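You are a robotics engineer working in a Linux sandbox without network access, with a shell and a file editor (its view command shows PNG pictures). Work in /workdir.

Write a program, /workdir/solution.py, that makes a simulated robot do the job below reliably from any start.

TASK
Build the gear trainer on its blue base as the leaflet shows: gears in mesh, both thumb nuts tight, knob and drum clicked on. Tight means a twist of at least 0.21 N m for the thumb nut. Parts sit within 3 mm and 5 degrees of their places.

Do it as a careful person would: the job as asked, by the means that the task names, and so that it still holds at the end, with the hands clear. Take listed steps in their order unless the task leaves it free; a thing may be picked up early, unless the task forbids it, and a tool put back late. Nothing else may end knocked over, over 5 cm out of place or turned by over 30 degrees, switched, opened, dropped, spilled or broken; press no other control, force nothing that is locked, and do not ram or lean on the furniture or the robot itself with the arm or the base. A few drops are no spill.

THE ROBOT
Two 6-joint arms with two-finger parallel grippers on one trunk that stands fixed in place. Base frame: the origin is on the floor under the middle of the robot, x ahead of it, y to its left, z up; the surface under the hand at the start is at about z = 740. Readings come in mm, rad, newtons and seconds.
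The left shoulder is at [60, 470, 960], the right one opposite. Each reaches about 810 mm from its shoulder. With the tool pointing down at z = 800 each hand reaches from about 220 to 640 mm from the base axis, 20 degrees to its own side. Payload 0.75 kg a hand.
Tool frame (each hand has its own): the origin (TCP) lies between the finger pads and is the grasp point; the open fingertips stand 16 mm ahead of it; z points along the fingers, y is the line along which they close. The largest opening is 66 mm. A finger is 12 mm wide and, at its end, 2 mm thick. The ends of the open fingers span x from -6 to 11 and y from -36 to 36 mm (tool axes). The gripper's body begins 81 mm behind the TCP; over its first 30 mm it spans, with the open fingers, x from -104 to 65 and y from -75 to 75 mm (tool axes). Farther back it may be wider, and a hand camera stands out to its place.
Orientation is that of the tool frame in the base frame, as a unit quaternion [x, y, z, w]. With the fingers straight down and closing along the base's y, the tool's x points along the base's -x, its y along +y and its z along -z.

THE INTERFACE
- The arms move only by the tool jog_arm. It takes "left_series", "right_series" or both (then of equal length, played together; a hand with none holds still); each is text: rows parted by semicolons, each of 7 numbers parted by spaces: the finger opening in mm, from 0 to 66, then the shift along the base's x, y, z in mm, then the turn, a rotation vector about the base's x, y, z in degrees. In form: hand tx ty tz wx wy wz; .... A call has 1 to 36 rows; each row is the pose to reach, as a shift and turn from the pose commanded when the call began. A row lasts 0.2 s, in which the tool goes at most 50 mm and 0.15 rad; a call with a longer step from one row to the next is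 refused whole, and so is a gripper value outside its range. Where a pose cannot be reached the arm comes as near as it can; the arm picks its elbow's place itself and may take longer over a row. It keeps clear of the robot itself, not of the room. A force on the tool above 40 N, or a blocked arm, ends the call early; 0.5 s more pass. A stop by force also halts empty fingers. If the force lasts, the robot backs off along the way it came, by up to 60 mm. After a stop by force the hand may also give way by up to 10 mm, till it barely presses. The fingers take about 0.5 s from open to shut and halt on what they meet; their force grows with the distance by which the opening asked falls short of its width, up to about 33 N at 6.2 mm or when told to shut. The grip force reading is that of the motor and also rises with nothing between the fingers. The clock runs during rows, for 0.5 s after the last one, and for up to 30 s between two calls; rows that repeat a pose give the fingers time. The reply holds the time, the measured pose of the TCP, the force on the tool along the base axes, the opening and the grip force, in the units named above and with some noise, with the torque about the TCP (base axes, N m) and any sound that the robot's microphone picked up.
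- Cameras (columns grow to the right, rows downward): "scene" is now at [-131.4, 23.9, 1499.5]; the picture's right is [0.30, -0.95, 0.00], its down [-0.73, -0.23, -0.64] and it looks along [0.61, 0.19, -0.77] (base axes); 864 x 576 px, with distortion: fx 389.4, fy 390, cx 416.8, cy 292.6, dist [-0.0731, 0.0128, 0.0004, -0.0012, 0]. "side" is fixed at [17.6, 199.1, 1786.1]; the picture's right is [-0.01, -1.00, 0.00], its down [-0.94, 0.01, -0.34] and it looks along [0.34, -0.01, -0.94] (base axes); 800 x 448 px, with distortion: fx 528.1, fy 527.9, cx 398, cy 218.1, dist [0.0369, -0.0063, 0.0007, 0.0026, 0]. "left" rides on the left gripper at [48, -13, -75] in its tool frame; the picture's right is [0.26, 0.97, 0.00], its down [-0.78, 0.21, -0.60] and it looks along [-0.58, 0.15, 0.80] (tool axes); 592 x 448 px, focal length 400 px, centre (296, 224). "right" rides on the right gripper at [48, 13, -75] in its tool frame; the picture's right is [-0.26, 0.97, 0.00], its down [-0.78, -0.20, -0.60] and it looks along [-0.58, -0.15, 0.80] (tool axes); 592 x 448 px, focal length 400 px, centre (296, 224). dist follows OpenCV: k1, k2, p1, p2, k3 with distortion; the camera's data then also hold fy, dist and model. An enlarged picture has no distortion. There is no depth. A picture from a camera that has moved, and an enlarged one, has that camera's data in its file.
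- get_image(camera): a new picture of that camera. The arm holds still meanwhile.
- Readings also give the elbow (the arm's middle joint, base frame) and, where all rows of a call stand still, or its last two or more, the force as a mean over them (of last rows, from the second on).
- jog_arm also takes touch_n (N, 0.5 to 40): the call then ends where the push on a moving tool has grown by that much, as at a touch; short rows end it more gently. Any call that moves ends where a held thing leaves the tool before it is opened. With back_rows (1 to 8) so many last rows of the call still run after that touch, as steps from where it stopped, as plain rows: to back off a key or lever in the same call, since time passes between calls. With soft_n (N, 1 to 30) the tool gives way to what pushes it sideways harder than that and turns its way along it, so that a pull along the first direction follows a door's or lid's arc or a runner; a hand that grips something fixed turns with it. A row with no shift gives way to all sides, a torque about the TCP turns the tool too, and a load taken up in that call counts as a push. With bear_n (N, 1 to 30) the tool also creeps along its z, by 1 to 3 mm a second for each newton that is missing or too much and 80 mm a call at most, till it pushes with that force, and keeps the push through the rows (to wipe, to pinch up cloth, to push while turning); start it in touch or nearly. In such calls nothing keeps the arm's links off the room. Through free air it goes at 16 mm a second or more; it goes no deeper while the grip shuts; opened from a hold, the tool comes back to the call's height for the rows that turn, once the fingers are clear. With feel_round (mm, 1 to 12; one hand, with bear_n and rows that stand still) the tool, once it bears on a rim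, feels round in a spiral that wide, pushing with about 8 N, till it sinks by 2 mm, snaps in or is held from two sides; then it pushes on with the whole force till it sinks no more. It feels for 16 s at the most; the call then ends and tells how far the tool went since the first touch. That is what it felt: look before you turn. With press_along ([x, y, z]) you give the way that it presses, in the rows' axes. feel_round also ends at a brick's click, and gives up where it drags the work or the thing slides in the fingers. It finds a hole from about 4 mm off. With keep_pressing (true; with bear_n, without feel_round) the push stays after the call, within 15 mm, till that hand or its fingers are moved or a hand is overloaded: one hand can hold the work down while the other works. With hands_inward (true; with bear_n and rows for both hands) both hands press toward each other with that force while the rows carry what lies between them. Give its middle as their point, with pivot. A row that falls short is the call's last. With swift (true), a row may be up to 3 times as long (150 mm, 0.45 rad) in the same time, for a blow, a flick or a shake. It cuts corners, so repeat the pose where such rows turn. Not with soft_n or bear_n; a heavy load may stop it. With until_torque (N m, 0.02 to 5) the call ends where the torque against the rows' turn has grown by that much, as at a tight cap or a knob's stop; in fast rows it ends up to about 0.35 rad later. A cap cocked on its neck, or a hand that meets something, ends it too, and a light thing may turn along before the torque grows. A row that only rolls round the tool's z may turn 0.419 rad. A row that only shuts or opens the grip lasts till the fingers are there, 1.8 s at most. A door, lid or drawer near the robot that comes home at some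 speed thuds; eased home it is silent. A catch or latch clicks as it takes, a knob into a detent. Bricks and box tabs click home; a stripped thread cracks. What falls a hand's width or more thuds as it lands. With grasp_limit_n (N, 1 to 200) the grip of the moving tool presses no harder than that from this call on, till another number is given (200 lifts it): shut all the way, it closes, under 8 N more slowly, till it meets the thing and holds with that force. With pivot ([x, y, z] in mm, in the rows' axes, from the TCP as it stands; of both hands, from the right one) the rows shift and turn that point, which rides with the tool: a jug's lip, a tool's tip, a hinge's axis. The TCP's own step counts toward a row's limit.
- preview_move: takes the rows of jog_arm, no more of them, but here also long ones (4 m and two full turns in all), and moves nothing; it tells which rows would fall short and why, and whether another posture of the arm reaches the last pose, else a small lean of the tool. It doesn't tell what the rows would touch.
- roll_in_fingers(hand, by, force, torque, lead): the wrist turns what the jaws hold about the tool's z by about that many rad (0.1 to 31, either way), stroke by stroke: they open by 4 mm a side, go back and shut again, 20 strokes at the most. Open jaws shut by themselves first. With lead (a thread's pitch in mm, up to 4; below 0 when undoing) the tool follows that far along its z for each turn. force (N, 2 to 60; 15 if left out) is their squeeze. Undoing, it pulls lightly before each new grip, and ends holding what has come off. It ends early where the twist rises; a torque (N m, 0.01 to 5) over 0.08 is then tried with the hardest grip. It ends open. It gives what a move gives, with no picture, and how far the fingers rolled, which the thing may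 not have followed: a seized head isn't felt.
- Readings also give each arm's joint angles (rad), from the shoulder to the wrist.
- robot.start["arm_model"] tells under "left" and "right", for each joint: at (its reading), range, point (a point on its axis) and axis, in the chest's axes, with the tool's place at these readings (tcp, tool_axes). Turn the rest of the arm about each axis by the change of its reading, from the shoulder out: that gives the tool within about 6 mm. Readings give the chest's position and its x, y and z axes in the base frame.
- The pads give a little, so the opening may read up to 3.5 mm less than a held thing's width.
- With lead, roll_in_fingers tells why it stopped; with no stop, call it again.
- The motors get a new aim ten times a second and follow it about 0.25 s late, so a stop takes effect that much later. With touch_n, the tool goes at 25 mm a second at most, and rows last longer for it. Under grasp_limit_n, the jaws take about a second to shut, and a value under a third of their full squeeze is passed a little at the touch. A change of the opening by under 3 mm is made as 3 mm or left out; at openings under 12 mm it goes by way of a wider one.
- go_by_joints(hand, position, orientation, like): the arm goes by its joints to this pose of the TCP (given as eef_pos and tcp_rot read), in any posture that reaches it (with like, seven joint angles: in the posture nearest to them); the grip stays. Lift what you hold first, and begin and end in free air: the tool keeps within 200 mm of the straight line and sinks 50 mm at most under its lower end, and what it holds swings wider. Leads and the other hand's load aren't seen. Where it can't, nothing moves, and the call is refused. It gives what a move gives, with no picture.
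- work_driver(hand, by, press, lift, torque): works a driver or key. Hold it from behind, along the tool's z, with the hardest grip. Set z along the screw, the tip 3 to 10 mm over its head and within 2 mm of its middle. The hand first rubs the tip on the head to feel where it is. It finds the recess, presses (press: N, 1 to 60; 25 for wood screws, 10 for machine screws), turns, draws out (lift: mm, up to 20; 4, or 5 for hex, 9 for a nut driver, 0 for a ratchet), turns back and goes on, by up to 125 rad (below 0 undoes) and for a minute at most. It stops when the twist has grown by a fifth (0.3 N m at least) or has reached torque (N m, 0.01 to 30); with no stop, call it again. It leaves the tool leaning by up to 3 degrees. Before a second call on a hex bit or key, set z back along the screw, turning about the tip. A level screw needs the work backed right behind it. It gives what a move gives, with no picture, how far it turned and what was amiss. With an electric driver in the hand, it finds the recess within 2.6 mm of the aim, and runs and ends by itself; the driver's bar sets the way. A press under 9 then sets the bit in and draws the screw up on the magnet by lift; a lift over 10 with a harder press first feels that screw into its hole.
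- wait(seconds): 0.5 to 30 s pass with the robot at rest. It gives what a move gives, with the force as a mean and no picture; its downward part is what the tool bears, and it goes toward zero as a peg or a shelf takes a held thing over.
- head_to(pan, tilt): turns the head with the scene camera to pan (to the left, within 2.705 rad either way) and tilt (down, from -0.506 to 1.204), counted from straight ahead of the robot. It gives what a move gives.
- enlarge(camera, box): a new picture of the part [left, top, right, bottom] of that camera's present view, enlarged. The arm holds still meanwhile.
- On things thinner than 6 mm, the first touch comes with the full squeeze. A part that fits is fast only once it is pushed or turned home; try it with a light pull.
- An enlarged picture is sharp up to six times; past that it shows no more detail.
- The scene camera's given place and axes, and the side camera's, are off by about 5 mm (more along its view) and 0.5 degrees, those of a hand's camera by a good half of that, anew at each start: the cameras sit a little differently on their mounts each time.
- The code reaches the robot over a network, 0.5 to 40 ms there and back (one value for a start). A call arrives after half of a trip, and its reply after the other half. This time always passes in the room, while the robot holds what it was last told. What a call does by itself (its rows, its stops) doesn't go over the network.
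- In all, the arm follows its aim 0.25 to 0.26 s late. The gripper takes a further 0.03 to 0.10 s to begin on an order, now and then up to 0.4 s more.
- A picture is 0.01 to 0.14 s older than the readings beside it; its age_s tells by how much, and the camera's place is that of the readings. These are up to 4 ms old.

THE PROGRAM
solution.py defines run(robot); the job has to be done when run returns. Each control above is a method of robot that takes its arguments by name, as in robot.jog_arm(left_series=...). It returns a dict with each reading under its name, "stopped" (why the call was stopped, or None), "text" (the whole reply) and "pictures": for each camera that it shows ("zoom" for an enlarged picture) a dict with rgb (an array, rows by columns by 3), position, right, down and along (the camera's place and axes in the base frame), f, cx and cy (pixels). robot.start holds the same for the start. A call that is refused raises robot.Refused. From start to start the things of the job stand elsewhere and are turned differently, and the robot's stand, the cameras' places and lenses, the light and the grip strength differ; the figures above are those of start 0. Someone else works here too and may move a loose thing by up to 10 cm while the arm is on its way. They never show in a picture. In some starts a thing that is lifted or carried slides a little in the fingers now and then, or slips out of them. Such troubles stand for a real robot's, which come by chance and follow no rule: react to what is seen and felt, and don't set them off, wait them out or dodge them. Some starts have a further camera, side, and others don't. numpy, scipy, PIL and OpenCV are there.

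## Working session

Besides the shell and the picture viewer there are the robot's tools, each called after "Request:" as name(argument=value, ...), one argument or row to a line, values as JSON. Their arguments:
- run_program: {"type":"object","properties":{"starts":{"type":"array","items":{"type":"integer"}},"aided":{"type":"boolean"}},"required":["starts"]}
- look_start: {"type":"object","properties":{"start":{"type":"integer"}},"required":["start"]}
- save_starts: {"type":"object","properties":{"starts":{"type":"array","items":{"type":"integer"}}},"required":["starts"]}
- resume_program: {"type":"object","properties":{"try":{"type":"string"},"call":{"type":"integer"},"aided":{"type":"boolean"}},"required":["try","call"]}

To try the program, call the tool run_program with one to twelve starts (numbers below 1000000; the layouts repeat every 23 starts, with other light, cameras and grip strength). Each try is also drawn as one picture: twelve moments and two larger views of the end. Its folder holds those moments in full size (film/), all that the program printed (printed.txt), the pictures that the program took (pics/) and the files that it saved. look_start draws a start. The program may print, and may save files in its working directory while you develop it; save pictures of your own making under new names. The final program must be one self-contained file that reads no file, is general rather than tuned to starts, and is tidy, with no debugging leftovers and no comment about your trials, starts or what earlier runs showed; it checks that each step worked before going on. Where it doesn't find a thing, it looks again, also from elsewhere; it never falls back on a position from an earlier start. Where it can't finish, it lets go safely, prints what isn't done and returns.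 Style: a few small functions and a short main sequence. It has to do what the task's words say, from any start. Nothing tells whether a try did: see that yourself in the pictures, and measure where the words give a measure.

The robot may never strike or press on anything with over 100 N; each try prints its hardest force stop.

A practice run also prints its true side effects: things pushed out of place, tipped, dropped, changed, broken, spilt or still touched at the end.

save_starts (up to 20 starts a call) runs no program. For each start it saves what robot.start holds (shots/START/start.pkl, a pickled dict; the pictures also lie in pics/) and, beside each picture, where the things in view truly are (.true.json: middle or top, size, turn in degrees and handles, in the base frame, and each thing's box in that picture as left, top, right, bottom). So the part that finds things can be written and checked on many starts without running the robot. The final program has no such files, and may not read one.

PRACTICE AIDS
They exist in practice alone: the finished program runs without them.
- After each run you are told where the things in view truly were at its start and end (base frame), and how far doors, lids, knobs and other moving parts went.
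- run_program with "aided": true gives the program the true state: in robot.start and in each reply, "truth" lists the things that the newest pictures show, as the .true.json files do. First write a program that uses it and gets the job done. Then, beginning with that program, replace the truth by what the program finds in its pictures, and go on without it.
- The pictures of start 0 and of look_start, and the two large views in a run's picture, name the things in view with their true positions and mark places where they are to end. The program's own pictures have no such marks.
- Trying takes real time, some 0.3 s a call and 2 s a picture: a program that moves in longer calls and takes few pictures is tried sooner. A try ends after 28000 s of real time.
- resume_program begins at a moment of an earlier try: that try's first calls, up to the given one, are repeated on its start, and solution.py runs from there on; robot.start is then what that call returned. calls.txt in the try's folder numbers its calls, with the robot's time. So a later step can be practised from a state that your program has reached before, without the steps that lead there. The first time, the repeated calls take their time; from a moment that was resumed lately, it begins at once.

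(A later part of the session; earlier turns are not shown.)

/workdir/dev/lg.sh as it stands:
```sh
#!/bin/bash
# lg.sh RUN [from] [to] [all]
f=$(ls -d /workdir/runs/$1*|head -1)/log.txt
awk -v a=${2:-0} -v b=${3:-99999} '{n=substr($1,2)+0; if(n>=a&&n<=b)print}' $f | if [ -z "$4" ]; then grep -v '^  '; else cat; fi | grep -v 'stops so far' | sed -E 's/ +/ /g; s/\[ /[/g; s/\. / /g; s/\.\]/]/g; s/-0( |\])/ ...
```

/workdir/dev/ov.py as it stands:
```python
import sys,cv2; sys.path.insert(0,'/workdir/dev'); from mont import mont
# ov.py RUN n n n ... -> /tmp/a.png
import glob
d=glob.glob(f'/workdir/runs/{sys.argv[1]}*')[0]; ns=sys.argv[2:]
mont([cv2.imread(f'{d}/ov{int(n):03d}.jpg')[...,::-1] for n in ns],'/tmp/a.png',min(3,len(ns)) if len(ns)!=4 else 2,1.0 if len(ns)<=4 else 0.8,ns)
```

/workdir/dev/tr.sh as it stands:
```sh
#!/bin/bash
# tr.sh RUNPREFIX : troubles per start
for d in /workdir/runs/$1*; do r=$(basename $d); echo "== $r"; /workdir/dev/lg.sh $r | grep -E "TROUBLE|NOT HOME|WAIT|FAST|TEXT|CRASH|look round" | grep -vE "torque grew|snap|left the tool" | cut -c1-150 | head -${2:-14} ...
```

Request:
run_program(
  starts=[69,70,71,72,73,74,75,76,77,78,79,80],
)

```text
start 69: the program ran to its end; ended at 1394 s after 660 calls; force stops 0; side effects: none; picture: runs/028_start69/film.png
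truly, at the start (base frame, mm): brass bush middle [346.0, 116.0, 748.0], turned -64.0 degrees; brass bush middle [357.0, 585.0, 748.0], turned 105.0 degrees; brass bush middle [256.0, 364.0, 748.0], turned -83.0 degrees; brass bush middle [583.0, 382.0, 748.0], turned 131.0 degrees; brass bush middle [362.0, 168.0, 748.0], turned 103.0 degrees; brass bush middle [713.0, 482.0, 748.0], turned -30.0 degrees; red gear shaft middle [290.0, 456.0, 782.0], turned -151.0 degrees; white gear shaft middle [336.0, 300.0, 776.0], turned 109.0 degrees; green gear shaft middle [473.0, 373.0, 782.0], turned -105.0 degrees; bearing bridge middle [578.0, 159.0, 745.0], turned -98.0 degrees; spacer pillar middle [484.0, -102.0, 762.0], turned -17.0 degrees; spacer pillar middle [424.0, -59.0, 762.0], turned 155.0 degrees; thumb nut middle [285.0, -9.0, 747.0], turned -87.0 degrees; thumb nut middle [575.0, -24.0, 747.0], turned -147.0 degrees; hand knob middle [300.0, -184.0, 748.0], turned 111.0 degrees; output drum middle [431.0, -128.0, 748.0], turned 168.0 degrees
truly, at the end (base frame, mm): brass bush middle [447.0, 208.0, 757.0], turned -66.0 degrees; brass bush middle [447.0, 160.0, 811.0], turned 44.0 degrees; brass bush middle [447.0, 208.0, 811.0], turned -86.0 degrees; brass bush middle [447.0, 112.0, 757.0], turned 101.0 degrees; brass bush middle [447.0, 160.0, 757.0], turned 107.0 degrees; brass bush middle [447.0, 112.0, 811.0], turned -76.0 degrees; red gear shaft middle [447.0, 208.0, 792.0], turned -179.0 degrees; white gear shaft middle [447.0, 160.0, 786.0], turned 108.0 degrees; green gear shaft middle [447.0, 112.0, 792.0], turned -137.0 degrees; bearing bridge middle [447.0, 160.0, 806.0], turned -90.0 degrees; spacer pillar middle [447.0, 55.0, 780.0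], turned -25.0 degrees; spacer pillar middle [447.0, 264.0, 780.0], turned 100.0 degrees; thumb nut middle [447.0, 264.0, 818.0], turned -43.0 degrees; thumb nut middle [447.0, 56.0, 818.0], turned -158.0 degrees; hand knob middle [447.0, 208.0, 831.0], turned 35.0 degrees; output drum middle [447.0, 112.0, 831.0], turned -96.0 degrees
Trying again: the bush isn't where it was

start 70: the program ran to its end; ended at 1356 s after 636 calls; force stops 0; side effects: none; picture: runs/028_start70/film.png
truly, at the start (base frame, mm): brass bush middle [239.0, 271.0, 748.0], turned -106.0 degrees; brass bush middle [401.0, 433.0, 748.0], turned -141.0 degrees; brass bush middle [569.0, 236.0, 748.0], turned 49.0 degrees; brass bush middle [604.0, 365.0, 748.0], turned -137.0 degrees; brass bush middle [358.0, 253.0, 748.0], turned 134.0 degrees; brass bush middle [283.0, 417.0, 748.0], turned -121.0 degrees; red gear shaft middle [315.0, 160.0, 756.0], turned -49.0 degrees; white gear shaft middle [314.0, 336.0, 776.0], turned 71.0 degrees; green gear shaft middle [573.0, 140.0, 782.0], turned 31.0 degrees; bearing bridge middle [259.0, 18.0, 745.0], turned 98.0 degrees; spacer pillar middle [608.0, 17.0, 762.0], turned -61.0 degrees; spacer pillar middle [371.0, -353.0, 762.0], turned -176.0 degrees; thumb nut middle [253.0, -292.0, 747.0], turned -144.0 degrees; thumb nut middle [539.0, 34.0, 747.0], turned 7.0 degrees; hand knob middle [436.0, -265.0, 748.0], turned -120.0 degrees; output drum middle [652.0, -110.0, 748.0], turned 38.0 degrees
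truly, at the end (base frame, mm): brass bush middle [447.0, 108.0, 811.0], turned -76.0 degrees; brass bush middle [447.0, 108.0, 757.0], turned -175.0 degrees; brass bush middle [447.0, 60.0, 757.0], turned 29.0 degrees; brass bush middle [447.0, 12.0, 757.0], turned -174.0 degrees; brass bush middle [447.0, 60.0, 811.0], turned 154.0 degrees; brass bush middle [447.0, 12.0, 811.0], turned -71.0 degrees; red gear shaft middle [447.0, 108.0, 792.0], turned 15.0 degrees; white gear shaft middle [447.0, 60.0, 786.0], turned 81.0 degrees; green gear shaft middle [447.0, 12.0, 792.0], turned 6.0 degrees; bearing bridge middle [447.0, 60.0, 806.0], turned 90.0 degrees; spacer pillar middle [447.0, 164.0, 780.0], turned -144.0 degrees; spacer pillar middle [447.0, -44.0, 780.0], turned 154.0 degrees; thumb nut middle [447.0, -44.0, 818.0], turned 144.0 degrees; thumb nut middle [447.0, 164.0, 818.0], turned 12.0 degrees; hand knob middle [447.0, 108.0, 831.0], turned 142.0 degrees; output drum middle [447.0, 12.0, 831.0], turned 23.0 degrees

start 71: the program ran to its end; ended at 1459 s after 681 calls; force stops 0; side effects: none; picture: runs/028_start71/film.png
truly, at the start (base frame, mm): brass bush middle [416.0, 200.0, 748.0], turned -61.0 degrees; brass bush middle [257.0, 416.0, 748.0], turned 90.0 degrees; brass bush middle [484.0, 241.0, 748.0], turned 59.0 degrees; brass bush middle [286.0, 270.0, 748.0], turned 35.0 degrees; brass bush middle [540.0, 44.0, 748.0], turned 55.0 degrees; brass bush middle [358.0, -38.0, 748.0], turned -80.0 degrees; red gear shaft middle [683.0, 296.0, 782.0], turned -129.0 degrees; white gear shaft middle [585.0, 180.0, 776.0], turned 15.0 degrees; green gear shaft middle [491.0, 439.0, 782.0], turned -29.0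 degrees; bearing bridge middle [296.0, 116.0, 745.0], turned -64.0 degrees; spacer pillar middle [556.0, -68.0, 762.0], turned 38.0 degrees; spacer pillar middle [506.0, -55.0, 762.0], turned -77.0 degrees; thumb nut middle [300.0, -265.0, 747.0], turned 47.0 degrees; thumb nut middle [463.0, -103.0, 747.0], turned -4.0 degrees; hand knob middle [297.0, -104.0, 748.0], turned 37.0 degrees; output drum middle [450.0, -242.0, 748.0], turned 8.0 degrees
truly, at the end (base frame, mm): brass bush middle [447.0, 108.0, 757.0], turned -53.0 degrees; brass bush middle [447.0, 108.0, 811.0], turned 126.0 degrees; brass bush middle [447.0, 60.0, 757.0], turned 43.0 degrees; brass bush middle [447.0, 60.0, 811.0], turned -46.0 degrees; brass bush middle [447.0, 12.0, 811.0], turned 59.0 degrees; brass bush middle [447.0, 12.0, 757.0], turned -70.0 degrees; red gear shaft middle [447.0, 108.0, 792.0], turned -141.0 degrees; white gear shaft middle [447.0, 60.0, 786.0], turned -3.0 degrees; green gear shaft middle [447.0, 12.0, 792.0], turned -90.0 degrees; bearing bridge middle [447.0, 60.0, 806.0], turned -90.0 degrees; spacer pillar middle [447.0, -44.0, 780.0], turned 47.0 degrees; spacer pillar middle [447.0, 164.0, 780.0], turned -26.0 degrees; thumb nut middle [447.0, 164.0, 818.0], turned 98.0 degrees; thumb nut middle [447.0, -44.0, 818.0], turned -28.0 degrees; hand knob middle [447.0, 108.0, 831.0], turned 63.0 degrees; output drum middle [447.0, 12.0, 831.0], turned 68.0 degrees
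Trying again: the bush isn't in its place

start 72: the program ran to its end; ended at 1481 s after 691 calls; force stops 0; side effects: none; picture: runs/028_start72/film.png
truly, at the start (base frame, mm): brass bush middle [271.0, 302.0, 748.0], turned -65.0 degrees; brass bush middle [305.0, 433.0, 748.0], turned -118.0 degrees; brass bush middle [231.0, 50.0, 748.0], turned -100.0 degrees; brass bush middle [617.0, 256.0, 748.0], turned 46.0 degrees; brass bush middle [295.0, 360.0, 748.0], turned -35.0 degrees; brass bush middle [556.0, 186.0, 748.0], turned -20.0 degrees; red gear shaft middle [384.0, 244.0, 782.0], turned 178.0 degrees; white gear shaft middle [576.0, 112.0, 776.0], turned 106.0 degrees; green gear shaft middle [483.0, 442.0, 782.0], turned -164.0 degrees; bearing bridge middle [580.0, -72.0, 745.0], turned -87.0 degrees; spacer pillar middle [505.0, -327.0, 762.0], turned -176.0 degrees; spacer pillar middle [546.0, -223.0, 762.0], turned -84.0 degrees; thumb nut middle [336.0, -142.0, 747.0], turned 73.0 degrees; thumb nut middle [284.0, 147.0, 747.0], turned -143.0 degrees; hand knob middle [349.0, -266.0, 748.0], turned 22.0 degrees; output drum middle [462.0, -203.0, 748.0], turned -76.0 degrees
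truly, at the end (base frame, mm): brass bush middle [447.0, 108.0, 757.0], turned -47.0 degrees; brass bush middle [447.0, 12.0, 811.0], turned -76.0 degrees; brass bush middle [448.0, 59.0, 811.0], turned -25.0 degrees; brass bush middle [447.0, 12.0, 757.0], turned 20.0 degrees; brass bush middle [447.0, 108.0, 811.0], turned -65.0 degrees; brass bush middle [447.0, 60.0, 757.0], turned -43.0 degrees; red gear shaft middle [447.0, 108.0, 792.0], turned 172.0 degrees; white gear shaft middle [448.0, 60.0, 786.0], turned -137.0 degrees; green gear shaft middle [447.0, 12.0, 792.0], turned 134.0 degrees; bearing bridge middle [447.0, 60.0, 806.0], turned -90.0 degrees; spacer pillar middle [447.0, 164.0, 780.0], turned -109.0 degrees; spacer pillar middle [447.0, -44.0, 780.0], turned -64.0 degrees; thumb nut middle [447.0, -44.0, 818.0], turned 79.0 degrees; thumb nut middle [447.0, 164.0, 818.0], turned -118.0 degrees; hand knob middle [447.0, 108.0, 831.0], turned -173.0 degrees; output drum middle [447.0, 12.0, 831.0], turned -36.0 degrees
Trying again: the white gear isn't where it was
Trying again: the thumb nut isn't fast

start 73: the program ran to its end; ended at 1491 s after 700 calls; force stops 0; side effects: none; picture: runs/028_start73/film.png
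truly, at the start (base frame, mm): brass bush middle [357.0, -13.0, 748.0], turned -100.0 degrees; brass bush middle [376.0, 122.0, 748.0], turned 128.0 degrees; brass bush middle [535.0, -51.0, 748.0], turned -79.0 degrees; brass bush middle [261.0, 256.0, 748.0], turned -16.0 degrees; brass bush middle [528.0, -187.0, 748.0], turned -116.0 degrees; brass bush middle [352.0, -98.0, 748.0], turned 131.0 degrees; red gear shaft middle [536.0, 4.0, 756.0], turned -37.0 degrees; white gear shaft middle [616.0, 177.0, 772.0], turned -143.0 degrees; green gear shaft middle [446.0, 235.0, 770.0], turned -146.0 degrees; bearing bridge middle [253.0, -9.0, 745.0], turned 77.0 degrees; spacer pillar middle [364.0, -168.0, 762.0], turned -8.0 degrees; spacer pillar middle [541.0, -533.0, 762.0], turned 147.0 degrees; thumb nut middle [369.0, -346.0, 747.0], turned 55.0 degrees; thumb nut middle [359.0, -287.0, 747.0], turned -55.0 degrees; hand knob middle [595.0, -278.0, 748.0], turned 81.0 degrees; output drum middle [599.0, -194.0, 748.0], turned 115.0 degrees
truly, at the end (base frame, mm): brass bush middle [447.0, -140.0, 757.0], turned -116.0 degrees; brass bush middle [447.0, -141.0, 811.0], turned 35.0 degrees; brass bush middle [447.0, -188.0, 757.0], turned -107.0 degrees; brass bush middle [447.0, -92.0, 811.0], turned 120.0 degrees; brass bush middle [447.0, -92.0, 757.0], turned -99.0 degrees; brass bush middle [447.0, -188.0, 811.0], turned 165.0 degrees; red gear shaft middle [447.0, -92.0, 792.0], turned 120.0 degrees; white gear shaft middle [447.0, -140.0, 786.0], turned 179.0 degrees; green gear shaft middle [447.0, -188.0, 792.0], turned 110.0 degrees; bearing bridge middle [447.0, -140.0, 806.0], turned 90.0 degrees; spacer pillar middle [447.0, -244.0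, 780.0], turned -22.0 degrees; spacer pillar middle [447.0, -36.0, 780.0], turned -153.0 degrees; thumb nut middle [447.0, -244.0, 818.0], turned 73.0 degrees; thumb nut middle [447.0, -36.0, 818.0], turned -87.0 degrees; hand knob middle [447.0, -92.0, 831.0], turned 107.0 degrees; output drum middle [447.0, -188.0, 831.0], turned 117.0 degrees
Trying again: the bush slipped out of the fingers

start 74: the program ran to its end; ended at 1485 s after 697 calls; force stops 0; side effects: none; picture: runs/028_start74/film.png
truly, at the start (base frame, mm): brass bush middle [384.0, 199.0, 748.0], turned -17.0 degrees; brass bush middle [604.0, 167.0, 748.0], turned 60.0 degrees; brass bush middle [440.0, 222.0, 748.0], turned -38.0 degrees; brass bush middle [314.0, 235.0, 748.0], turned -53.0 degrees; brass bush middle [650.0, 405.0, 748.0], turned 109.0 degrees; brass bush middle [337.0, -157.0, 748.0], turned 12.0 degrees; red gear shaft middle [557.0, 101.0, 782.0], turned -49.0 degrees; white gear shaft middle [434.0, 32.0, 776.0], turned 65.0 degrees; green gear shaft middle [494.0, 393.0, 782.0], turned -42.0 degrees; bearing bridge middle [352.0, 11.0, 745.0], turned -89.0 degrees; spacer pillar middle [407.0, -244.0, 762.0], turned 37.0 degrees; spacer pillar middle [438.0, -355.0, 762.0], turned -64.0 degrees; thumb nut middle [416.0, -111.0, 747.0], turned 94.0 degrees; thumb nut middle [486.0, -253.0, 747.0], turned 98.0 degrees; hand knob middle [591.0, -276.0, 748.0], turned 157.0 degrees; output drum middle [640.0, -148.0, 748.0], turned -25.0 degrees
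truly, at the end (base frame, mm): brass bush middle [497.0, 58.0, 811.0], turned -62.0 degrees; brass bush middle [497.0, 10.0, 811.0], turned 45.0 degrees; brass bush middle [497.0, 58.0, 757.0], turned -60.0 degrees; brass bush middle [497.0, -38.0, 811.0], turned 89.0 degrees; brass bush middle [497.0, 10.0, 757.0], turned 73.0 degrees; brass bush middle [497.0, -38.0, 757.0], turned 49.0 degrees; red gear shaft middle [497.0, 58.0, 792.0], turned -80.0 degrees; white gear shaft middle [498.0, 10.0, 786.0], turned 86.0 degrees; green gear shaft middle [497.0, -38.0, 792.0], turned 128.0 degrees; bearing bridge middle [497.0, 10.0, 806.0], turned -90.0 degrees; spacer pillar middle [497.0, -94.0, 780.0], turned 64.0 degrees; spacer pillar middle [497.0, 114.0, 780.0], turned 11.0 degrees; thumb nut middle [497.0, 114.0, 818.0], turned 166.0 degrees; thumb nut middle [497.0, -94.0, 818.0], turned 122.0 degrees; hand knob middle [497.0, 58.0, 831.0], turned 132.0 degrees; output drum middle [497.0, -38.0, 831.0], turned 11.0 degrees

start 75: the program ran to its end; ended at 1464 s after 692 calls; force stops 0; side effects: none; picture: runs/028_start75/film.png
truly, at the start (base frame, mm): brass bush middle [368.0, 270.0, 748.0], turned -99.0 degrees; brass bush middle [271.0, 107.0, 748.0], turned 130.0 degrees; brass bush middle [563.0, 445.0, 748.0], turned -49.0 degrees; brass bush middle [506.0, 229.0, 748.0], turned -101.0 degrees; brass bush middle [249.0, 242.0, 748.0], turned -180.0 degrees; brass bush middle [261.0, -30.0, 748.0], turned 152.0 degrees; red gear shaft middle [374.0, 392.0, 782.0], turned -86.0 degrees; white gear shaft middle [574.0, 103.0, 776.0], turned 43.0 degrees; green gear shaft middle [586.0, 198.0, 782.0], turned -93.0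 degrees; bearing bridge middle [341.0, -74.0, 745.0], turned 80.0 degrees; spacer pillar middle [356.0, -249.0, 762.0], turned -76.0 degrees; spacer pillar middle [447.0, -214.0, 762.0], turned -96.0 degrees; thumb nut middle [555.0, -142.0, 747.0], turned -5.0 degrees; thumb nut middle [607.0, -212.0, 747.0], turned 3.0 degrees; hand knob middle [503.0, -221.0, 748.0], turned 38.0 degrees; output drum middle [480.0, -150.0, 748.0], turned -180.0 degrees
truly, at the end (base frame, mm): brass bush middle [447.0, 108.0, 811.0], turned -109.0 degrees; brass bush middle [447.0, 60.0, 757.0], turned 147.0 degrees; brass bush middle [447.0, 108.0, 757.0], turned -88.0 degrees; brass bush middle [447.0, 60.0, 811.0], turned -117.0 degrees; brass bush middle [447.0, 12.0, 811.0], turned -112.0 degrees; brass bush middle [447.0, 12.0, 757.0], turned -178.0 degrees; red gear shaft middle [447.0, 108.0, 792.0], turned -117.0 degrees; white gear shaft middle [447.0, 60.0, 786.0], turned 34.0 degrees; green gear shaft middle [447.0, 12.0, 792.0], turned -129.0 degrees; bearing bridge middle [447.0, 60.0, 806.0], turned 90.0 degrees; spacer pillar middle [447.0, -44.0, 780.0], turned -81.0 degrees; spacer pillar middle [447.0, 164.0, 780.0], turned -37.0 degrees; thumb nut middle [447.0, 164.0, 818.0], turned 35.0 degrees; thumb nut middle [447.0, -44.0, 818.0], turned 20.0 degrees; hand knob middle [447.0, 108.0, 831.0], turned -11.0 degrees; output drum middle [447.0, 12.0, 831.0], turned -170.0 degrees
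Trying again: the bush isn't where it was
Trying again: the thumb nut isn't fast

start 76: the program ran to its end; ended at 1244 s after 532 calls; force stops 0; side effects: none; picture: runs/028_start76/film.png
truly, at the start (base frame, mm): brass bush middle [474.0, 187.0, 748.0], turned 130.0 degrees; brass bush middle [335.0, 289.0, 748.0], turned -106.0 degrees; brass bush middle [643.0, 113.0, 748.0], turned 129.0 degrees; brass bush middle [452.0, 411.0, 748.0], turned 57.0 degrees; brass bush middle [710.0, 336.0, 748.0], turned 174.0 degrees; brass bush middle [332.0, 379.0, 748.0], turned 29.0 degrees; red gear shaft middle [577.0, 95.0, 782.0], turned -50.0 degrees; white gear shaft middle [378.0, 161.0, 776.0], turned 65.0 degrees; green gear shaft middle [457.0, 269.0, 782.0], turned 93.0 degrees; bearing bridge middle [339.0, -22.0, 745.0], turned -121.0 degrees; spacer pillar middle [633.0, 21.0, 762.0], turned -173.0 degrees; spacer pillar middle [408.0, -409.0, 762.0], turned 154.0 degrees; thumb nut middle [421.0, -330.0, 747.0], turned -20.0 degrees; thumb nut middle [473.0, -315.0, 747.0], turned -17.0 degrees; hand knob middle [623.0, -145.0, 748.0], turned -31.0 degrees; output drum middle [561.0, -321.0, 748.0], turned 23.0 degrees
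truly, at the end (base frame, mm): brass bush middle [497.0, 10.0, 757.0], turned 90.0 degrees; brass bush middle [335.0, 289.0, 748.0], turned -106.0 degrees; brass bush middle [643.0, 113.0, 748.0], turned 129.0 degrees; brass bush middle [497.0, 58.0, 757.0], turned 118.0 degrees; brass bush middle [710.0, 336.0, 748.0], turned 174.0 degrees; brass bush middle [497.0, -38.0, 757.0], turned -160.0 degrees; red gear shaft middle [497.0, 58.0, 792.0], turned -59.0 degrees; white gear shaft middle [498.0, 10.0, 786.0], turned 126.0 degrees; green gear shaft middle [465.0, 287.0, 781.0], turned 87.0 degrees; bearing bridge middle [339.0, -22.0, 745.0], turned -121.0 degrees; spacer pillar middle [633.0, 21.0, 762.0], turned -173.0 degrees; spacer pillar middle [408.0, -409.0, 762.0], turned 154.0 degrees; thumb nut middle [421.0, -330.0, 747.0], turned -20.0 degrees; thumb nut middle [473.0, -315.0, 747.0], turned -17.0 degrees; hand knob middle [623.0, -145.0, 748.0], turned -31.0 degrees; output drum middle [561.0, -321.0, 748.0], turned 23.0 degrees
Trying again: the white gear isn't where it was
Trying again: the green gear has moved
Trying again: the green gear isn't where it was
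Trying again: no green gear is to be found
Trying again: no green gear is to be found
Trying again: no green gear is to be found
Trying again: no green gear is to be found
Trying again: no green gear is to be found
Trying again: no green gear is to be found
Trying again: no green gear is to be found
Trying again: no green gear is to be found
Trying again: no green gear is to be found
Not finished, as no green gear is to be found. Still to do: green gear, pillar, pillar, bridge, bush, bush, bush, thumb nut, thumb nut, knob, drum

start 77: the program ran to its end; ended at 1401 s after 682 calls; force stops 0; side effects: none; picture: runs/028_start77/film.png
truly, at the start (base frame, mm): brass bush middle [310.0, 212.0, 748.0], turned -145.0 degrees; brass bush middle [322.0, 283.0, 748.0], turned -82.0 degrees; brass bush middle [240.0, 419.0, 748.0], turned 124.0 degrees; brass bush middle [250.0, 59.0, 748.0], turned -71.0 degrees; brass bush middle [609.0, 163.0, 748.0], turned 112.0 degrees; brass bush middle [357.0, 419.0, 748.0], turned -88.0 degrees; red gear shaft middle [524.0, 220.0, 782.0], turned 131.0 degrees; white gear shaft middle [605.0, 343.0, 772.0], turned -109.0 degrees; green gear shaft middle [434.0, 244.0, 770.0], turned -13.0 degrees; bearing bridge middle [345.0, 33.0, 745.0], turned -94.0 degrees; spacer pillar middle [349.0, -266.0, 762.0], turned 118.0 degrees; spacer pillar middle [414.0, -158.0, 762.0], turned 9.0 degrees; thumb nut middle [545.0, 57.0, 747.0], turned -57.0 degrees; thumb nut middle [619.0, -35.0, 747.0], turned -118.0 degrees; hand knob middle [639.0, -167.0, 748.0], turned -84.0 degrees; output drum middle [657.0, -235.0, 748.0], turned 116.0 degrees
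truly, at the end (base frame, mm): brass bush middle [447.0, 108.0, 757.0], turned -149.0 degrees; brass bush middle [447.0, 12.0, 757.0], turned -37.0 degrees; brass bush middle [447.0, 107.0, 811.0], turned 23.0 degrees; brass bush middle [447.0, 60.0, 757.0], turned -59.0 degrees; brass bush middle [447.0, 12.0, 811.0], turned 90.0 degrees; brass bush middle [447.0, 60.0, 811.0], turned -74.0 degrees; red gear shaft middle [447.0, 108.0, 792.0], turned 117.0 degrees; white gear shaft middle [447.0, 60.0, 786.0], turned 166.0 degrees; green gear shaft middle [447.0, 11.0, 792.0], turned 8.0 degrees; bearing bridge middle [447.0, 59.0, 806.0], turned -90.0 degrees; spacer pillar middle [447.0, -44.0, 780.0], turned 84.0 degrees; spacer pillar middle [447.0, 163.0, 780.0], turned 83.0 degrees; thumb nut middle [447.0, 164.0, 818.0], turned -54.0 degrees; thumb nut middle [447.0, -44.0, 818.0], turned -58.0 degrees; hand knob middle [447.0, 108.0, 831.0], turned -73.0 degrees; output drum middle [447.0, 11.0, 831.0], turned 147.0 degrees
Trying again: the knob isn't where it was

start 78: the program ran to its end; ended at 1585 s after 748 calls; force stops 0; side effects: none; picture: runs/028_start78/film.png
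truly, at the start (base frame, mm): brass bush middle [299.0, 110.0, 748.0], turned 35.0 degrees; brass bush middle [389.0, 255.0, 748.0], turned -137.0 degrees; brass bush middle [369.0, -177.0, 748.0], turned -56.0 degrees; brass bush middle [357.0, 315.0, 748.0], turned 32.0 degrees; brass bush middle [654.0, 144.0, 748.0], turned 179.0 degrees; brass bush middle [274.0, 215.0, 748.0], turned -159.0 degrees; red gear shaft middle [492.0, 222.0, 765.0], turned 140.0 degrees; white gear shaft middle [547.0, 388.0, 776.0], turned 154.0 degrees; green gear shaft middle [349.0, 396.0, 782.0], turned 108.0 degrees; bearing bridge middle [374.0, 34.0, 745.0], turned 80.0 degrees; spacer pillar middle [301.0, -165.0, 762.0], turned 101.0 degrees; spacer pillar middle [628.0, -17.0, 762.0], turned 77.0 degrees; thumb nut middle [582.0, -305.0, 747.0], turned -91.0 degrees; thumb nut middle [488.0, -331.0, 747.0], turned -68.0 degrees; hand knob middle [565.0, -191.0, 748.0], turned 118.0 degrees; output drum middle [326.0, -267.0, 748.0], turned 53.0 degrees
truly, at the end (base frame, mm): brass bush middle [497.0, 58.0, 757.0], turned 116.0 degrees; brass bush middle [497.0, 10.0, 811.0], turned 58.0 degrees; brass bush middle [497.0, -38.0, 757.0], turned -137.0 degrees; brass bush middle [497.0, 10.0, 757.0], turned -135.0 degrees; brass bush middle [497.0, -38.0, 811.0], turned 151.0 degrees; brass bush middle [497.0, 58.0, 811.0], turned -88.0 degrees; red gear shaft middle [497.0, 58.0, 792.0], turned -25.0 degrees; white gear shaft middle [497.0, 10.0, 786.0], turned 104.0 degrees; green gear shaft middle [497.0, -38.0, 792.0], turned -80.0 degrees; bearing bridge middle [497.0, 10.0, 806.0], turned 90.0 degrees; spacer pillar middle [497.0, 114.0, 780.0], turned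 82.0 degrees; spacer pillar middle [497.0, -94.0, 780.0], turned 133.0 degrees; thumb nut middle [497.0, -94.0, 818.0], turned -65.0 degrees; thumb nut middle [497.0, 114.0, 818.0], turned -125.0 degrees; hand knob middle [497.0, 58.0, 831.0], turned 92.0 degrees; output drum middle [497.0, -38.0, 831.0], turned -27.0 degrees

start 79: the program ran to its end; ended at 1355 s after 646 calls; force stops 0; side effects: none; picture: runs/028_start79/film.png
truly, at the start (base frame, mm): brass bush middle [437.0, 158.0, 748.0], turned 7.0 degrees; brass bush middle [352.0, -82.0, 748.0], turned 127.0 degrees; brass bush middle [236.0, 168.0, 748.0], turned 123.0 degrees; brass bush middle [290.0, 57.0, 748.0], turned -154.0 degrees; brass bush middle [588.0, -256.0, 748.0], turned 93.0 degrees; brass bush middle [343.0, 4.0, 748.0], turned 136.0 degrees; red gear shaft middle [561.0, -88.0, 782.0], turned 111.0 degrees; white gear shaft middle [654.0, 44.0, 776.0], turned 99.0 degrees; green gear shaft middle [384.0, -5.0, 770.0], turned -23.0 degrees; bearing bridge middle [306.0, -267.0, 745.0], turned -58.0 degrees; spacer pillar middle [470.0, -476.0, 762.0], turned 135.0 degrees; spacer pillar middle [428.0, -440.0, 762.0], turned -87.0 degrees; thumb nut middle [563.0, -365.0, 747.0], turned -168.0 degrees; thumb nut middle [282.0, -618.0, 747.0], turned 52.0 degrees; hand knob middle [405.0, -590.0, 748.0], turned 61.0 degrees; output drum middle [313.0, -437.0, 748.0], turned 119.0 degrees
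truly, at the end (base frame, mm): brass bush middle [447.0, -288.0, 811.0], turned -55.0 degrees; brass bush middle [447.0, -240.0, 757.0], turned 106.0 degrees; brass bush middle [447.0, -192.0, 811.0], turned 154.0 degrees; brass bush middle [447.0, -288.0, 757.0], turned 158.0 degrees; brass bush middle [447.0, -192.0, 757.0], turned 102.0 degrees; brass bush middle [447.0, -240.0, 811.0], turned 106.0 degrees; red gear shaft middle [447.0, -192.0, 792.0], turned 128.0 degrees; white gear shaft middle [447.0, -240.0, 786.0], turned -3.0 degrees; green gear shaft middle [447.0, -288.0, 792.0], turned -34.0 degrees; bearing bridge middle [447.0, -240.0, 806.0], turned -90.0 degrees; spacer pillar middle [447.0, -136.0, 780.0], turned 175.0 degrees; spacer pillar middle [447.0, -344.0, 780.0], turned -74.0 degrees; thumb nut middle [447.0, -136.0, 818.0], turned -132.0 degrees; thumb nut middle [447.0, -344.0, 818.0], turned 107.0 degrees; hand knob middle [447.0, -192.0, 831.0], turned 115.0 degrees; output drum middle [447.0, -288.0, 831.0], turned 138.0 degrees
Trying again: the green gear isn't in its place

start 80: the program ran to its end; ended at 1448 s after 690 calls; force stops 0; side effects: none; picture: runs/028_start80/film.png
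truly, at the start (base frame, mm): brass bush middle [315.0, 206.0, 748.0], turned 91.0 degrees; brass bush middle [593.0, -39.0, 748.0], turned 75.0 degrees; brass bush middle [318.0, 87.0, 748.0], turned -141.0 degrees; brass bush middle [358.0, -122.0, 748.0], turned -71.0 degrees; brass bush middle [393.0, 187.0, 748.0], turned -63.0 degrees; brass bush middle [409.0, -70.0, 748.0], turned 163.0 degrees; red gear shaft middle [314.0, -244.0, 782.0], turned -116.0 degrees; white gear shaft middle [653.0, 128.0, 772.0], turned -48.0 degrees; green gear shaft middle [449.0, 117.0, 782.0], turned 9.0 degrees; bearing bridge middle [550.0, -451.0, 745.0], turned 91.0 degrees; spacer pillar middle [394.0, -194.0, 762.0], turned -136.0 degrees; spacer pillar middle [372.0, -251.0, 762.0], turned 25.0 degrees; thumb nut middle [623.0, -377.0, 747.0], turned 90.0 degrees; thumb nut middle [608.0, -266.0, 747.0], turned 135.0 degrees; hand knob middle [393.0, -446.0, 748.0], turned 174.0 degrees; output drum middle [646.0, -203.0, 748.0], turned 115.0 degrees
truly, at the end (base frame, mm): brass bush middle [497.0, -238.0, 811.0], turned 146.0 degrees; brass bush middle [497.0, -190.0, 811.0], turned 94.0 degrees; brass bush middle [497.0, -238.0, 757.0], turned 156.0 degrees; brass bush middle [497.0, -190.0, 757.0], turned -86.0 degrees; brass bush middle [497.0, -142.0, 811.0], turned -106.0 degrees; brass bush middle [497.0, -142.0, 757.0], turned 164.0 degrees; red gear shaft middle [497.0, -142.0, 792.0], turned -111.0 degrees; white gear shaft middle [497.0, -190.0, 786.0], turned 29.0 degrees; green gear shaft middle [497.0, -238.0, 792.0], turned 57.0 degrees; bearing bridge middle [497.0, -190.0, 806.0], turned 90.0 degrees; spacer pillar middle [497.0, -86.0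, 780.0], turned -115.0 degrees; spacer pillar middle [497.0, -294.0, 780.0], turned 10.0 degrees; thumb nut middle [497.0, -86.0, 818.0], turned 111.0 degrees; thumb nut middle [497.0, -294.0, 818.0], turned 139.0 degrees; hand knob middle [497.0, -142.0, 831.0], turned 153.0 degrees; output drum middle [497.0, -238.0, 831.0], turned 136.0 degrees
```

```bash
cd /workdir && bash dev/tr.sh 028 10 | cut -c1-170
```

```text
== 028_start69
c40 t90 TROUBLE the bush isn't where it was
c416 t846 FAST True [0 0 0 0 0 0 44] counted 0.00 seen [-0.1 0 0.8]
c578 t1229 FAST True [0 0 0 0 0 0 0 36 32] counted 0.00 seen [-0.4 -0.1 1 ]
== 028_start70
c430 t872 FAST True [0 0 0 0 0 0 46] counted 0.00 seen [0.5 0.1 0.6]
c544 t1185 FAST True [0 0 0 0 0 0 38] counted 0.06 seen [-0.3 0.2 1.1]
== 028_start71
c306 t567 TROUBLE the bush isn't in its place
c477 t975 FAST True [0 0 0 0 0 0 37] counted 0.04 seen [-0.1 -0.1 -0.6]
c602 t1306 FAST True [0 0 0 0 0 0 0 40] counted 0.00 seen [-0.1 0 -0.5]
== 028_start72
c109 t200 TROUBLE the white gear isn't where it was
c119 t215 look round ['white gear'] 120 0
c467 t968 FAST True [0 0 0 0 0 0 40] counted 0.00 seen [0.2 0.2 0.3]
c585 t1285 FAST False [0 0 0 0 0 0 0 0] counted 0.00 seen [-0.1 -0.3 0.5]
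c585 t1285 TROUBLE the thumb nut isn't fast
c612 t1329 TEXT right hand out of reach: row 1 (row 1: the arm is stretched; short by 0.0 mm and 0.052 rad)
c614 t1330 FAST True [30 44] counted 0.00 seen [0 -0.1 0 ]
== 028_start73
c43 t102 TROUBLE the bush slipped out of the fingers
c540 t1110 FAST True [0 0 0 0 0 0 38] counted 0.10 seen [0.5 0.2 0.4]
c637 t1381 FAST True [0 0 0 0 0 0 38] counted 0.04 seen [0.3 0.3 1.4]
== 028_start74
c505 t1026 FAST True [0 0 0 0 0 0 21 30 28 25 38] counted 0.01 seen [-0.4 -0.1 1.4]
c616 t1330 FAST True [0 0 0 0 0 0 34 37] counted 0.06 seen [0 -0.2 0.6]
== 028_start75
c82 t160 TROUBLE the bush isn't where it was
c475 t968 FAST True [0 0 0 0 0 0 35 40] counted 0.01 seen [0 0.1 0.1]
c584 t1270 FAST False [0 0 0 0 0 0 0 0] counted 0.00 seen [0.1 -0.2 0.8]
c584 t1270 TROUBLE the thumb nut isn't fast
c619 t1321 FAST True [35 27 42] counted 0.00 seen [-0.6 -0.4 1 ]
== 028_start76
c109 t209 TROUBLE the white gear isn't where it was
c166 t303 TROUBLE the green gear has moved
c168 t307 TROUBLE the green gear isn't where it was
c181 t331 look round ['green gear'] 120 0
c184 t347 look round ['green gear'] -120 0
c189 t360 look round ['green gear'] 120 170
c194 t376 look round ['green gear'] -120 170
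c196 t380 look round ['green gear'] 120 340
c198 t387 look round ['green gear'] -120 340
c200 t391 look round ['green gear'] 120 -170
== 028_start77
c430 t852 FAST True [0 0 0 0 0 0 41] counted 0.00 seen [0.3 0.1 1.8]
c585 t1209 FAST True [0 0 0 0 0 0 0 38] counted 0.16 seen [0.1 0 1.6]
c589 t1217 TROUBLE the knob isn't where it was
== 028_start78
c555 t1137 FAST True [0 0 0 0 0 0 30 23 38] counted 0.07 seen [0.1 0.4 -0.2]
c643 t1395 FAST True [0 0 0 0 0 0 42] counted 0.00 seen [-0.1 0.1 1.6]
== 028_start79
c214 t414 TROUBLE the green gear isn't in its place
c483 t982 FAST True [0 0 0 0 0 0 38] counted 0.01 seen [0.4 0.2 1.1]
c579 t1249 FAST True [0 0 0 0 0 0 31 39] counted 0.00 seen [0.3 0.2 -0.4]
== 028_start80
c239 t460 WAIT bush [588.7 -41 750.9] right 18.09 [395 -50.8 740 ]
c501 t1026 FAST True [0 0 0 0 0 0 0 28 35 42] counted 0.00 seen [-0.1 0 0.8]
c630 t1348 FAST True [0 0 0 0 0 0 28 35 27 21 41] counted 0.00 seen [0.3 -0.7 1.2]
```

```bash
cd /workdir && bash dev/lg.sh 028_start76 158 182 | cut -c1-220 | head -30; echo; bash dev/lg.sh 028_start72 565 586 all | cut -c1-200 | grep -vE "^ +c.* move" | tail -20; echo;  bash dev/lg.sh 028_start75 560 586 all | cut -c1-200 | grep -vE "^ +c.* move" | tail -20
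```

```text
c159 t290 sink aim 11.50 at [0.6 0 13.8 -0.1 0.1 0 ] F [-9 9.6 3.8]
c160 t292 sink aim -3 at [1.2 -0.2 -0.6 -0.2 0 0.1] F [2.6 -2.8 6.5]
c164 t297 sight left base span 2.09 rough 0.29 score 0.71 off [0.2 -0.1 0.3 0 0 0 ] [ov054 n164]
c164 t297 sight left red gear span 12.77 rough 0.56 score 0.77 off [0.3 0 0.2 0.2 0.1 0.5] [ov055 n164]
c164 t297 DONE red gear 0.31 0.19 0.19
c164 t297 CHECKPOINT 5 cpu 37.32
c164 t297 LEG green gear -48.00 [458.4 273.6 778.3] tilt 0.26 left 3.61 last lean 29.99 slack 18
c166 t303 sight left green gear span 20 rough 0.17 score 0.28 off [8.9 16.6 0.1 0.1 0 -4.3] [ov056 n166]
c166 t303 TROUBLE the green gear has moved
c166 t303 CHECKPOINT 5 cpu 39.16
c166 t303 LEG green gear -48.00 [467 289.7 778.3] tilt 0.27 left 3.60 last lean 30.01 slack 18
c168 t307 sight left green gear span 20 rough 0.26 score 0.27 off [0.4 2.4 0 0 0 -0.2] [ov057 n168]
c168 t307 TROUBLE the green gear isn't where it was
c168 t307 CHECKPOINT 5 cpu 41.93
c173 t323 sight right base span 3.34 rough 0.64 score 0.82 off [0.4 -0.1 0.1 0 0 0 ] [ov058 n173]
c173 t323 sight right green gear span 12.78 rough 0.03 score 0.11 off [0 -0.2 -7.6 0.1 -0.2 5.3] [ov059 n173]
c181 t331 look round ['green gear'] 120 0

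c565 t1248 twist 157.87 T [20 -23 4] gap 26.80
c566 t1249 twist 159.01 T [19 -26 4] gap 26.80
c567 t1250 twist 160.61 T [18 -22 6] gap 26.80
c568 t1252 twist 161.22 T [-27 19 12] gap 26.80
c569 t1253 twist 162.32 T [-19 3 13] gap 26.80
c576 t1269 twist -153.50 T [-30 9 9] gap 26.50
c577 t1270 twist -152.66 T [-3 -27 18] gap 26.30
c578 t1271 twist -151.08 T [2 -36 17] gap 26.30
c579 t1272 twist -149.75 T [10 -24 13] gap 26.30
c580 t1274 twist -148.63 T [-20 29 14] gap 26.30
c581 t1275 twist -147.66 T [-25 25 16] gap 26.30
c582 t1281 stroke 0 to -65.03 height 0.01 felt 0.12 T [12 -3 27] gap 23.00 free True
c585 t1285 sight right base span 2.82 rough 0.70 score 0.74 off [0.5 -0.1 -0.4 -0.1 -0.1 0 ] [ov152 n585]
c585 t1285 sight right thumb nut span 12.80 rough 0.48 score 0.56 off [-0.1 -0.4 -2.5 0.3 -0.1 0 ] [ov153 n585]
c585 t1285 FAST False [0 0 0 0 0 0 0 0] counted 0.00 seen [-0.1 -0.3 0.5]
c585 t1285 TROUBLE the thumb nut isn't fast
c585 t1285 CHECKPOINT 13 cpu 80.79
c585 t1285 over thumb nut right 0 1.47

c565 t1237 twist 156.67 T [1 -24 2] gap 26.60
c566 t1238 twist 157.97 T [18 -31 6] gap 26.60
c567 t1239 twist 159.15 T [-14 39 9] gap 26.60
c568 t1240 twist 160.14 T [16 -27 12] gap 26.60
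c569 t1241 twist 161.34 T [-11 38 11] gap 26.60
c575 t1256 twist -155.27 T [-25 9 17] gap 26.60
c576 t1257 twist -153.98 T [-24 12 14] gap 26.60
c577 t1258 twist -151.84 T [40 -11 5] gap 26.20
c578 t1260 twist -151.09 T [-26 13 9] gap 26.20
c579 t1261 twist -150.21 T [-26 12 13] gap 26.20
c580 t1262 twist -148.78 T [-17 23 14] gap 26.20
c581 t1267 stroke 0 to -67.28 height 0.00 felt -1.71 T [-13 27 13] gap 23.40 free True
c584 t1270 sight right base span 2.84 rough 0.73 score 0.76 off [0.1 -0.2 -0.1 0 0 0 ] [ov151 n584]
c584 t1270 sight right thumb nut span 12.80 rough 0.48 score 0.59 off [0.1 -0.3 -2.2 0.2 0.1 0 ] [ov152 n584]
c584 t1270 FAST False [0 0 0 0 0 0 0 0] counted 0.00 seen [0.1 -0.2 0.8]
c584 t1270 TROUBLE the thumb nut isn't fast
c584 t1270 CHECKPOINT 13 cpu 83.20
c584 t1270 over thumb nut right 0 1.41
c586 t1274 sight right base span 2.79 rough 0.59 score 0.83 off [0.4 0 0.2 0 0 0 ] [ov153 n586]
c586 t1274 sight right thumb nut span 12.79 rough 0.47 score 0.59 off [-0.4 -0.2 -4 0 -0.2 0 ] [ov154 n586]
```

```bash
cd /workdir && python dev/ov.py 028_start76 56 57 58 59
```

```text
(no output)
```

View /tmp/a.png

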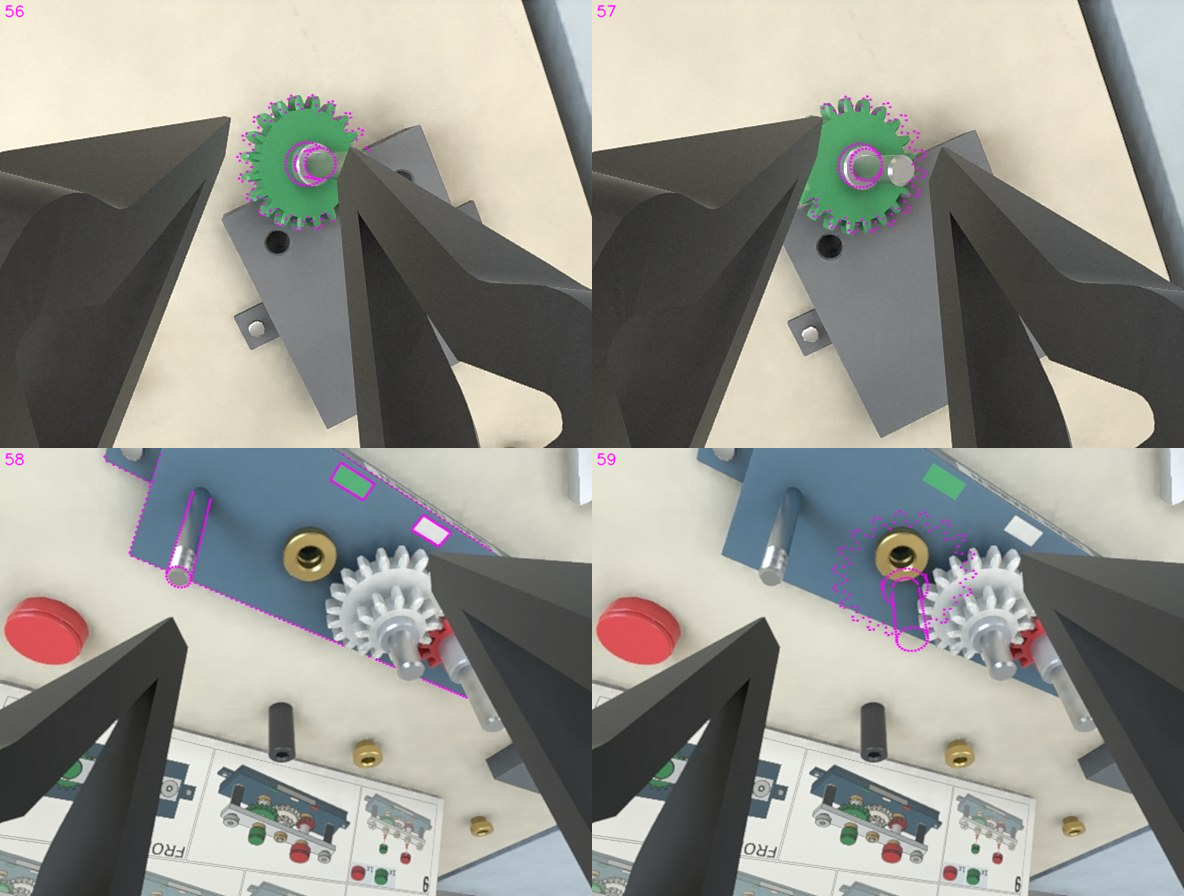

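```bash
cd /workdir && bash dev/lg.sh 028_start76 104 142 | cut -c1-200 | head -30; ls runs/028_start76/film | head -20
```

```text
c106 t198 sight left base span 2.12 rough 0.24 score 0.72 off [-0.2 0.1 0.3 0.1 0 0 ] [ov035 n106]
c106 t198 sight left bush span 12.76 rough 0.38 score 0.74 off [0 -0.2 -3.3 0.1 0 0 ] [ov036 n106]
c106 t198 DONE bush 0.21 -3.28 0.07
c106 t198 CHECKPOINT 3 cpu 23.57
c106 t198 LEG white gear 0 [380.1 165.3 768.9] tilt 0.31 left 2.24 last lean -15.17 slack 18
c109 t209 sight left white gear span 20 rough 0.03 score 0.01 off [0.6 -0.5 0 0 0 0.1] [ov037 n109]
c109 t209 TROUBLE the white gear isn't where it was
c109 t209 CHECKPOINT 3 cpu 28.58
c111 t217 sight left base span 2.62 rough 0.59 score 0.85 off [-0.2 -0.1 0.2 0 0 -0.1] [ov038 n111]
c111 t217 sight left white gear span 12.77 rough 0.06 score 0.06 off [-0.1 -0.1 -0.9 0 0 4.8] [ov039 n111]
c119 t226 LEG white gear 0 [427.5 224.8 768.4] tilt 35.69 left 1.70 last lean 15.69 slack 18
c122 t237 sight left white gear span 20 rough 0.37 score 0.62 off [2.3 0.8 -0.5 -0.1 -0.2 -0.2] [ov040 n122]
c124 t240 sight left white gear span 5.82 rough 0.45 score 0.58 off [0.6 0.6 -0.6 0 -0.2 0 ] [ov041 n124]
c127 t244 gripped white gear gap 11.10 force 32.90 in tool [24.4 -0.1 66.3] planned [24.4 0 66.8]
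c127 t244 turn 1.11 clash 0.00
c130 t251 sight left base span 2.54 rough 0.44 score 0.79 off [-0.3 -0.1 0.1 0 0 0 ] [ov042 n130]
c130 t251 load left white gear first 0.56 score 0.56 off (tool) [0 0 0 0 0.1 0.2] [ov043 n130]
c132 t253 sight left base span 1.73 rough 0.41 score 0.78 off [-0.1 0 0.1 0 0 0 ] [ov044 n132]
c132 t253 load left white gear first 0.58 score 0.58 off (tool) [0 0 0 0 0.1 0 ] [ov045 n132]
c138 t260 sink aim 11.50 at [-0.1 0.1 12.9 -0.1 0.1 0.3] F [0.4 -0.3 2.9]
c139 t263 sink aim -3 at [2.2 -1.7 0.4 -0.5 -0.6 0 ] F [8.1 -6.6 8.8]
00_0s.png
01_35s.png
02_86s.png
03_128s.png
04_187s.png
05_264s.png
06_421s.png
07_588s.png
08_786s.png
09_921s.png
10_1090s.png
11_1244s.png
```

```bash
cd /workdir && bash dev/lg.sh 028_start71 292 314 | cut -c1-200 | head -20; echo; bash dev/lg.sh 028_start79 200 222 | cut -c1-200 | head -20
```

```text
c292 t545 sight left base span 2.55 rough 0.19 score 0.27 off [0 -0.1 -0.1 0 0 0 ] [ov093 n292]
c292 t545 sight left base span 34.49 rough 0.29 score 0.38 off [0.6 -0.8 0.3 -0.2 -0.1 -0.1] [ov094 n292]
c292 t545 load left bush first 0.63 score 0.63 off (tool) [-0.1 0 -0.1 0 0 -0.1] [ov095 n292]
c294 t547 sight left base span 2.48 rough 0.15 score 0.25 off [0.1 0 0 0 0 0 ] [ov096 n294]
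c294 t547 sight left base span 33.23 rough 0.25 score 0.46 off [-2.8 0.4 -0.5 0.1 0.5 0.3] [ov097 n294]
c294 t547 load left bush first 0.65 score 0.65 off (tool) [-0.1 0 0 0 0 -0.1] [ov098 n294]
c298 t553 sink aim 15.50 at [1 -0.2 21.4 -0.3 -0.3 0 ] F [-2.9 2.5 8.6]
c300 t559 sink aim 15.50 at [0.7 0.3 16.3 0 -0.1 -0.4] F [-4.2 4.8 0.5]
c301 t561 sink aim 4.50 at [1.3 0.2 5.1 0 -0.2 -0.4] F [2.2 -1 4.6]
c302 t562 sink aim -3 at [1.6 -0.3 1.1 0 -0.4 -0.4] F [4 -4.3 10.2]
c306 t567 sight left base span 16.16 rough -1.00 score 0.00 off [0 0 0 0 0 0] [ov099 n306]
c306 t567 sight left base span 36.82 rough 0.37 score 0.51 off [2.2 0.3 7.7 0.1 -0.7 -0.1] [ov100 n306]
c306 t567 sight left bush span 14.52 rough 0.60 score 0.58 off [0.3 -0.5 -6 0 0.1 0.2] [ov101 n306]
c306 t567 TROUBLE the bush isn't in its place
c306 t567 CHECKPOINT 9 cpu 58.80
c308 t572 sight left base span 7.17 rough 0.62 score 0.64 off [-0.8 0.3 -0.9 0.2 0 -0.1] [ov102 n308]
c308 t572 sight left bush span 12.92 rough 0.67 score 0.70 off [0.1 -0.1 -2.7 0.2 0.1 0 ] [ov103 n308]
c308 t572 DONE bush 0.07 -2.67 0.21
c308 t572 CHECKPOINT 10 cpu 59.04
c308 t572 LEG bush 48.00 [259.2 419 750.9] tilt 0.18 left 0.45 last lean 9.91 slack 18

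c201 t395 gripped green gear gap 11.00 force 32.90 in tool [-38.3 -0.9 71.1] planned [-38.7 0 70.8]
c201 t395 turn 1.28 clash 0.00
c204 t402 sight right base span 2.77 rough 0.80 score 0.84 off [0 -0.1 0.1 0 0 0.1] [ov071 n204]
c204 t402 load right green gear first 0.47 score 0.55 off (tool) [-0.7 -0.2 0.5 1.3 0.8 0.1] [ov072 n204]
c206 t404 sight right base span 1.76 rough 0.78 score 0.84 off [0.2 -0.1 0 0 0 0 ] [ov073 n206]
c206 t404 load right green gear first 0.65 score 0.65 off (tool) [0 0 0 0 0 0] [ov074 n206]
c209 t408 sink aim 11.50 at [0.5 0.3 11.6 0.1 -0.2 -0.2] F [2.6 1.2 2.3]
c210 t410 sink aim -3 at [0.2 0.2 -0.2 0.1 -0.2 -0.3] F [-1.1 -1.8 7.3]
c214 t414 sight right base span 2.18 rough 0.22 score 0.79 off [0 -0.3 0.1 0 0 0.1] [ov075 n214]
c214 t414 sight right green gear span 12.77 rough 0.61 score 0.56 off [-0.3 0 -6 -0.6 0.2 2.6] [ov076 n214]
c214 t414 TROUBLE the green gear isn't in its place
c214 t414 CHECKPOINT 5 cpu 49.86
c216 t418 sight right base span 2.69 rough 0.29 score 0.84 off [0.3 -0.2 0 0 0 0 ] [ov077 n216]
c216 t418 sight right green gear span 12.76 rough 0.46 score 0.75 off [-0.3 0.2 0 -0.3 0.3 -1.4] [ov078 n216]
c216 t418 DONE green gear 0.33 0.00 0.41
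c216 t418 CHECKPOINT 6 cpu 50.34
c216 t418 LEG pillar 104.00 [473.9 -468.4 761.5] tilt 0.16 right 0.00 last lean -0.16 slack 18
c218 t423 sight right pillar span 20 rough 0.73 score 0.67 off [0.7 0.5 0 0 0 0 ] [ov079 n218]
c220 t426 sight right pillar span 5 rough 0.73 score 0.65 off [-0.2 -0.1 0.1 0 0 0 ] [ov080 n220]
```

```bash
cd /workdir && python dev/ov.py 028_start71 93 97 99 100 && cp /tmp/a.png /tmp/b.png && python dev/ov.py 028_start79 76 78
```

```text
(no output)
```

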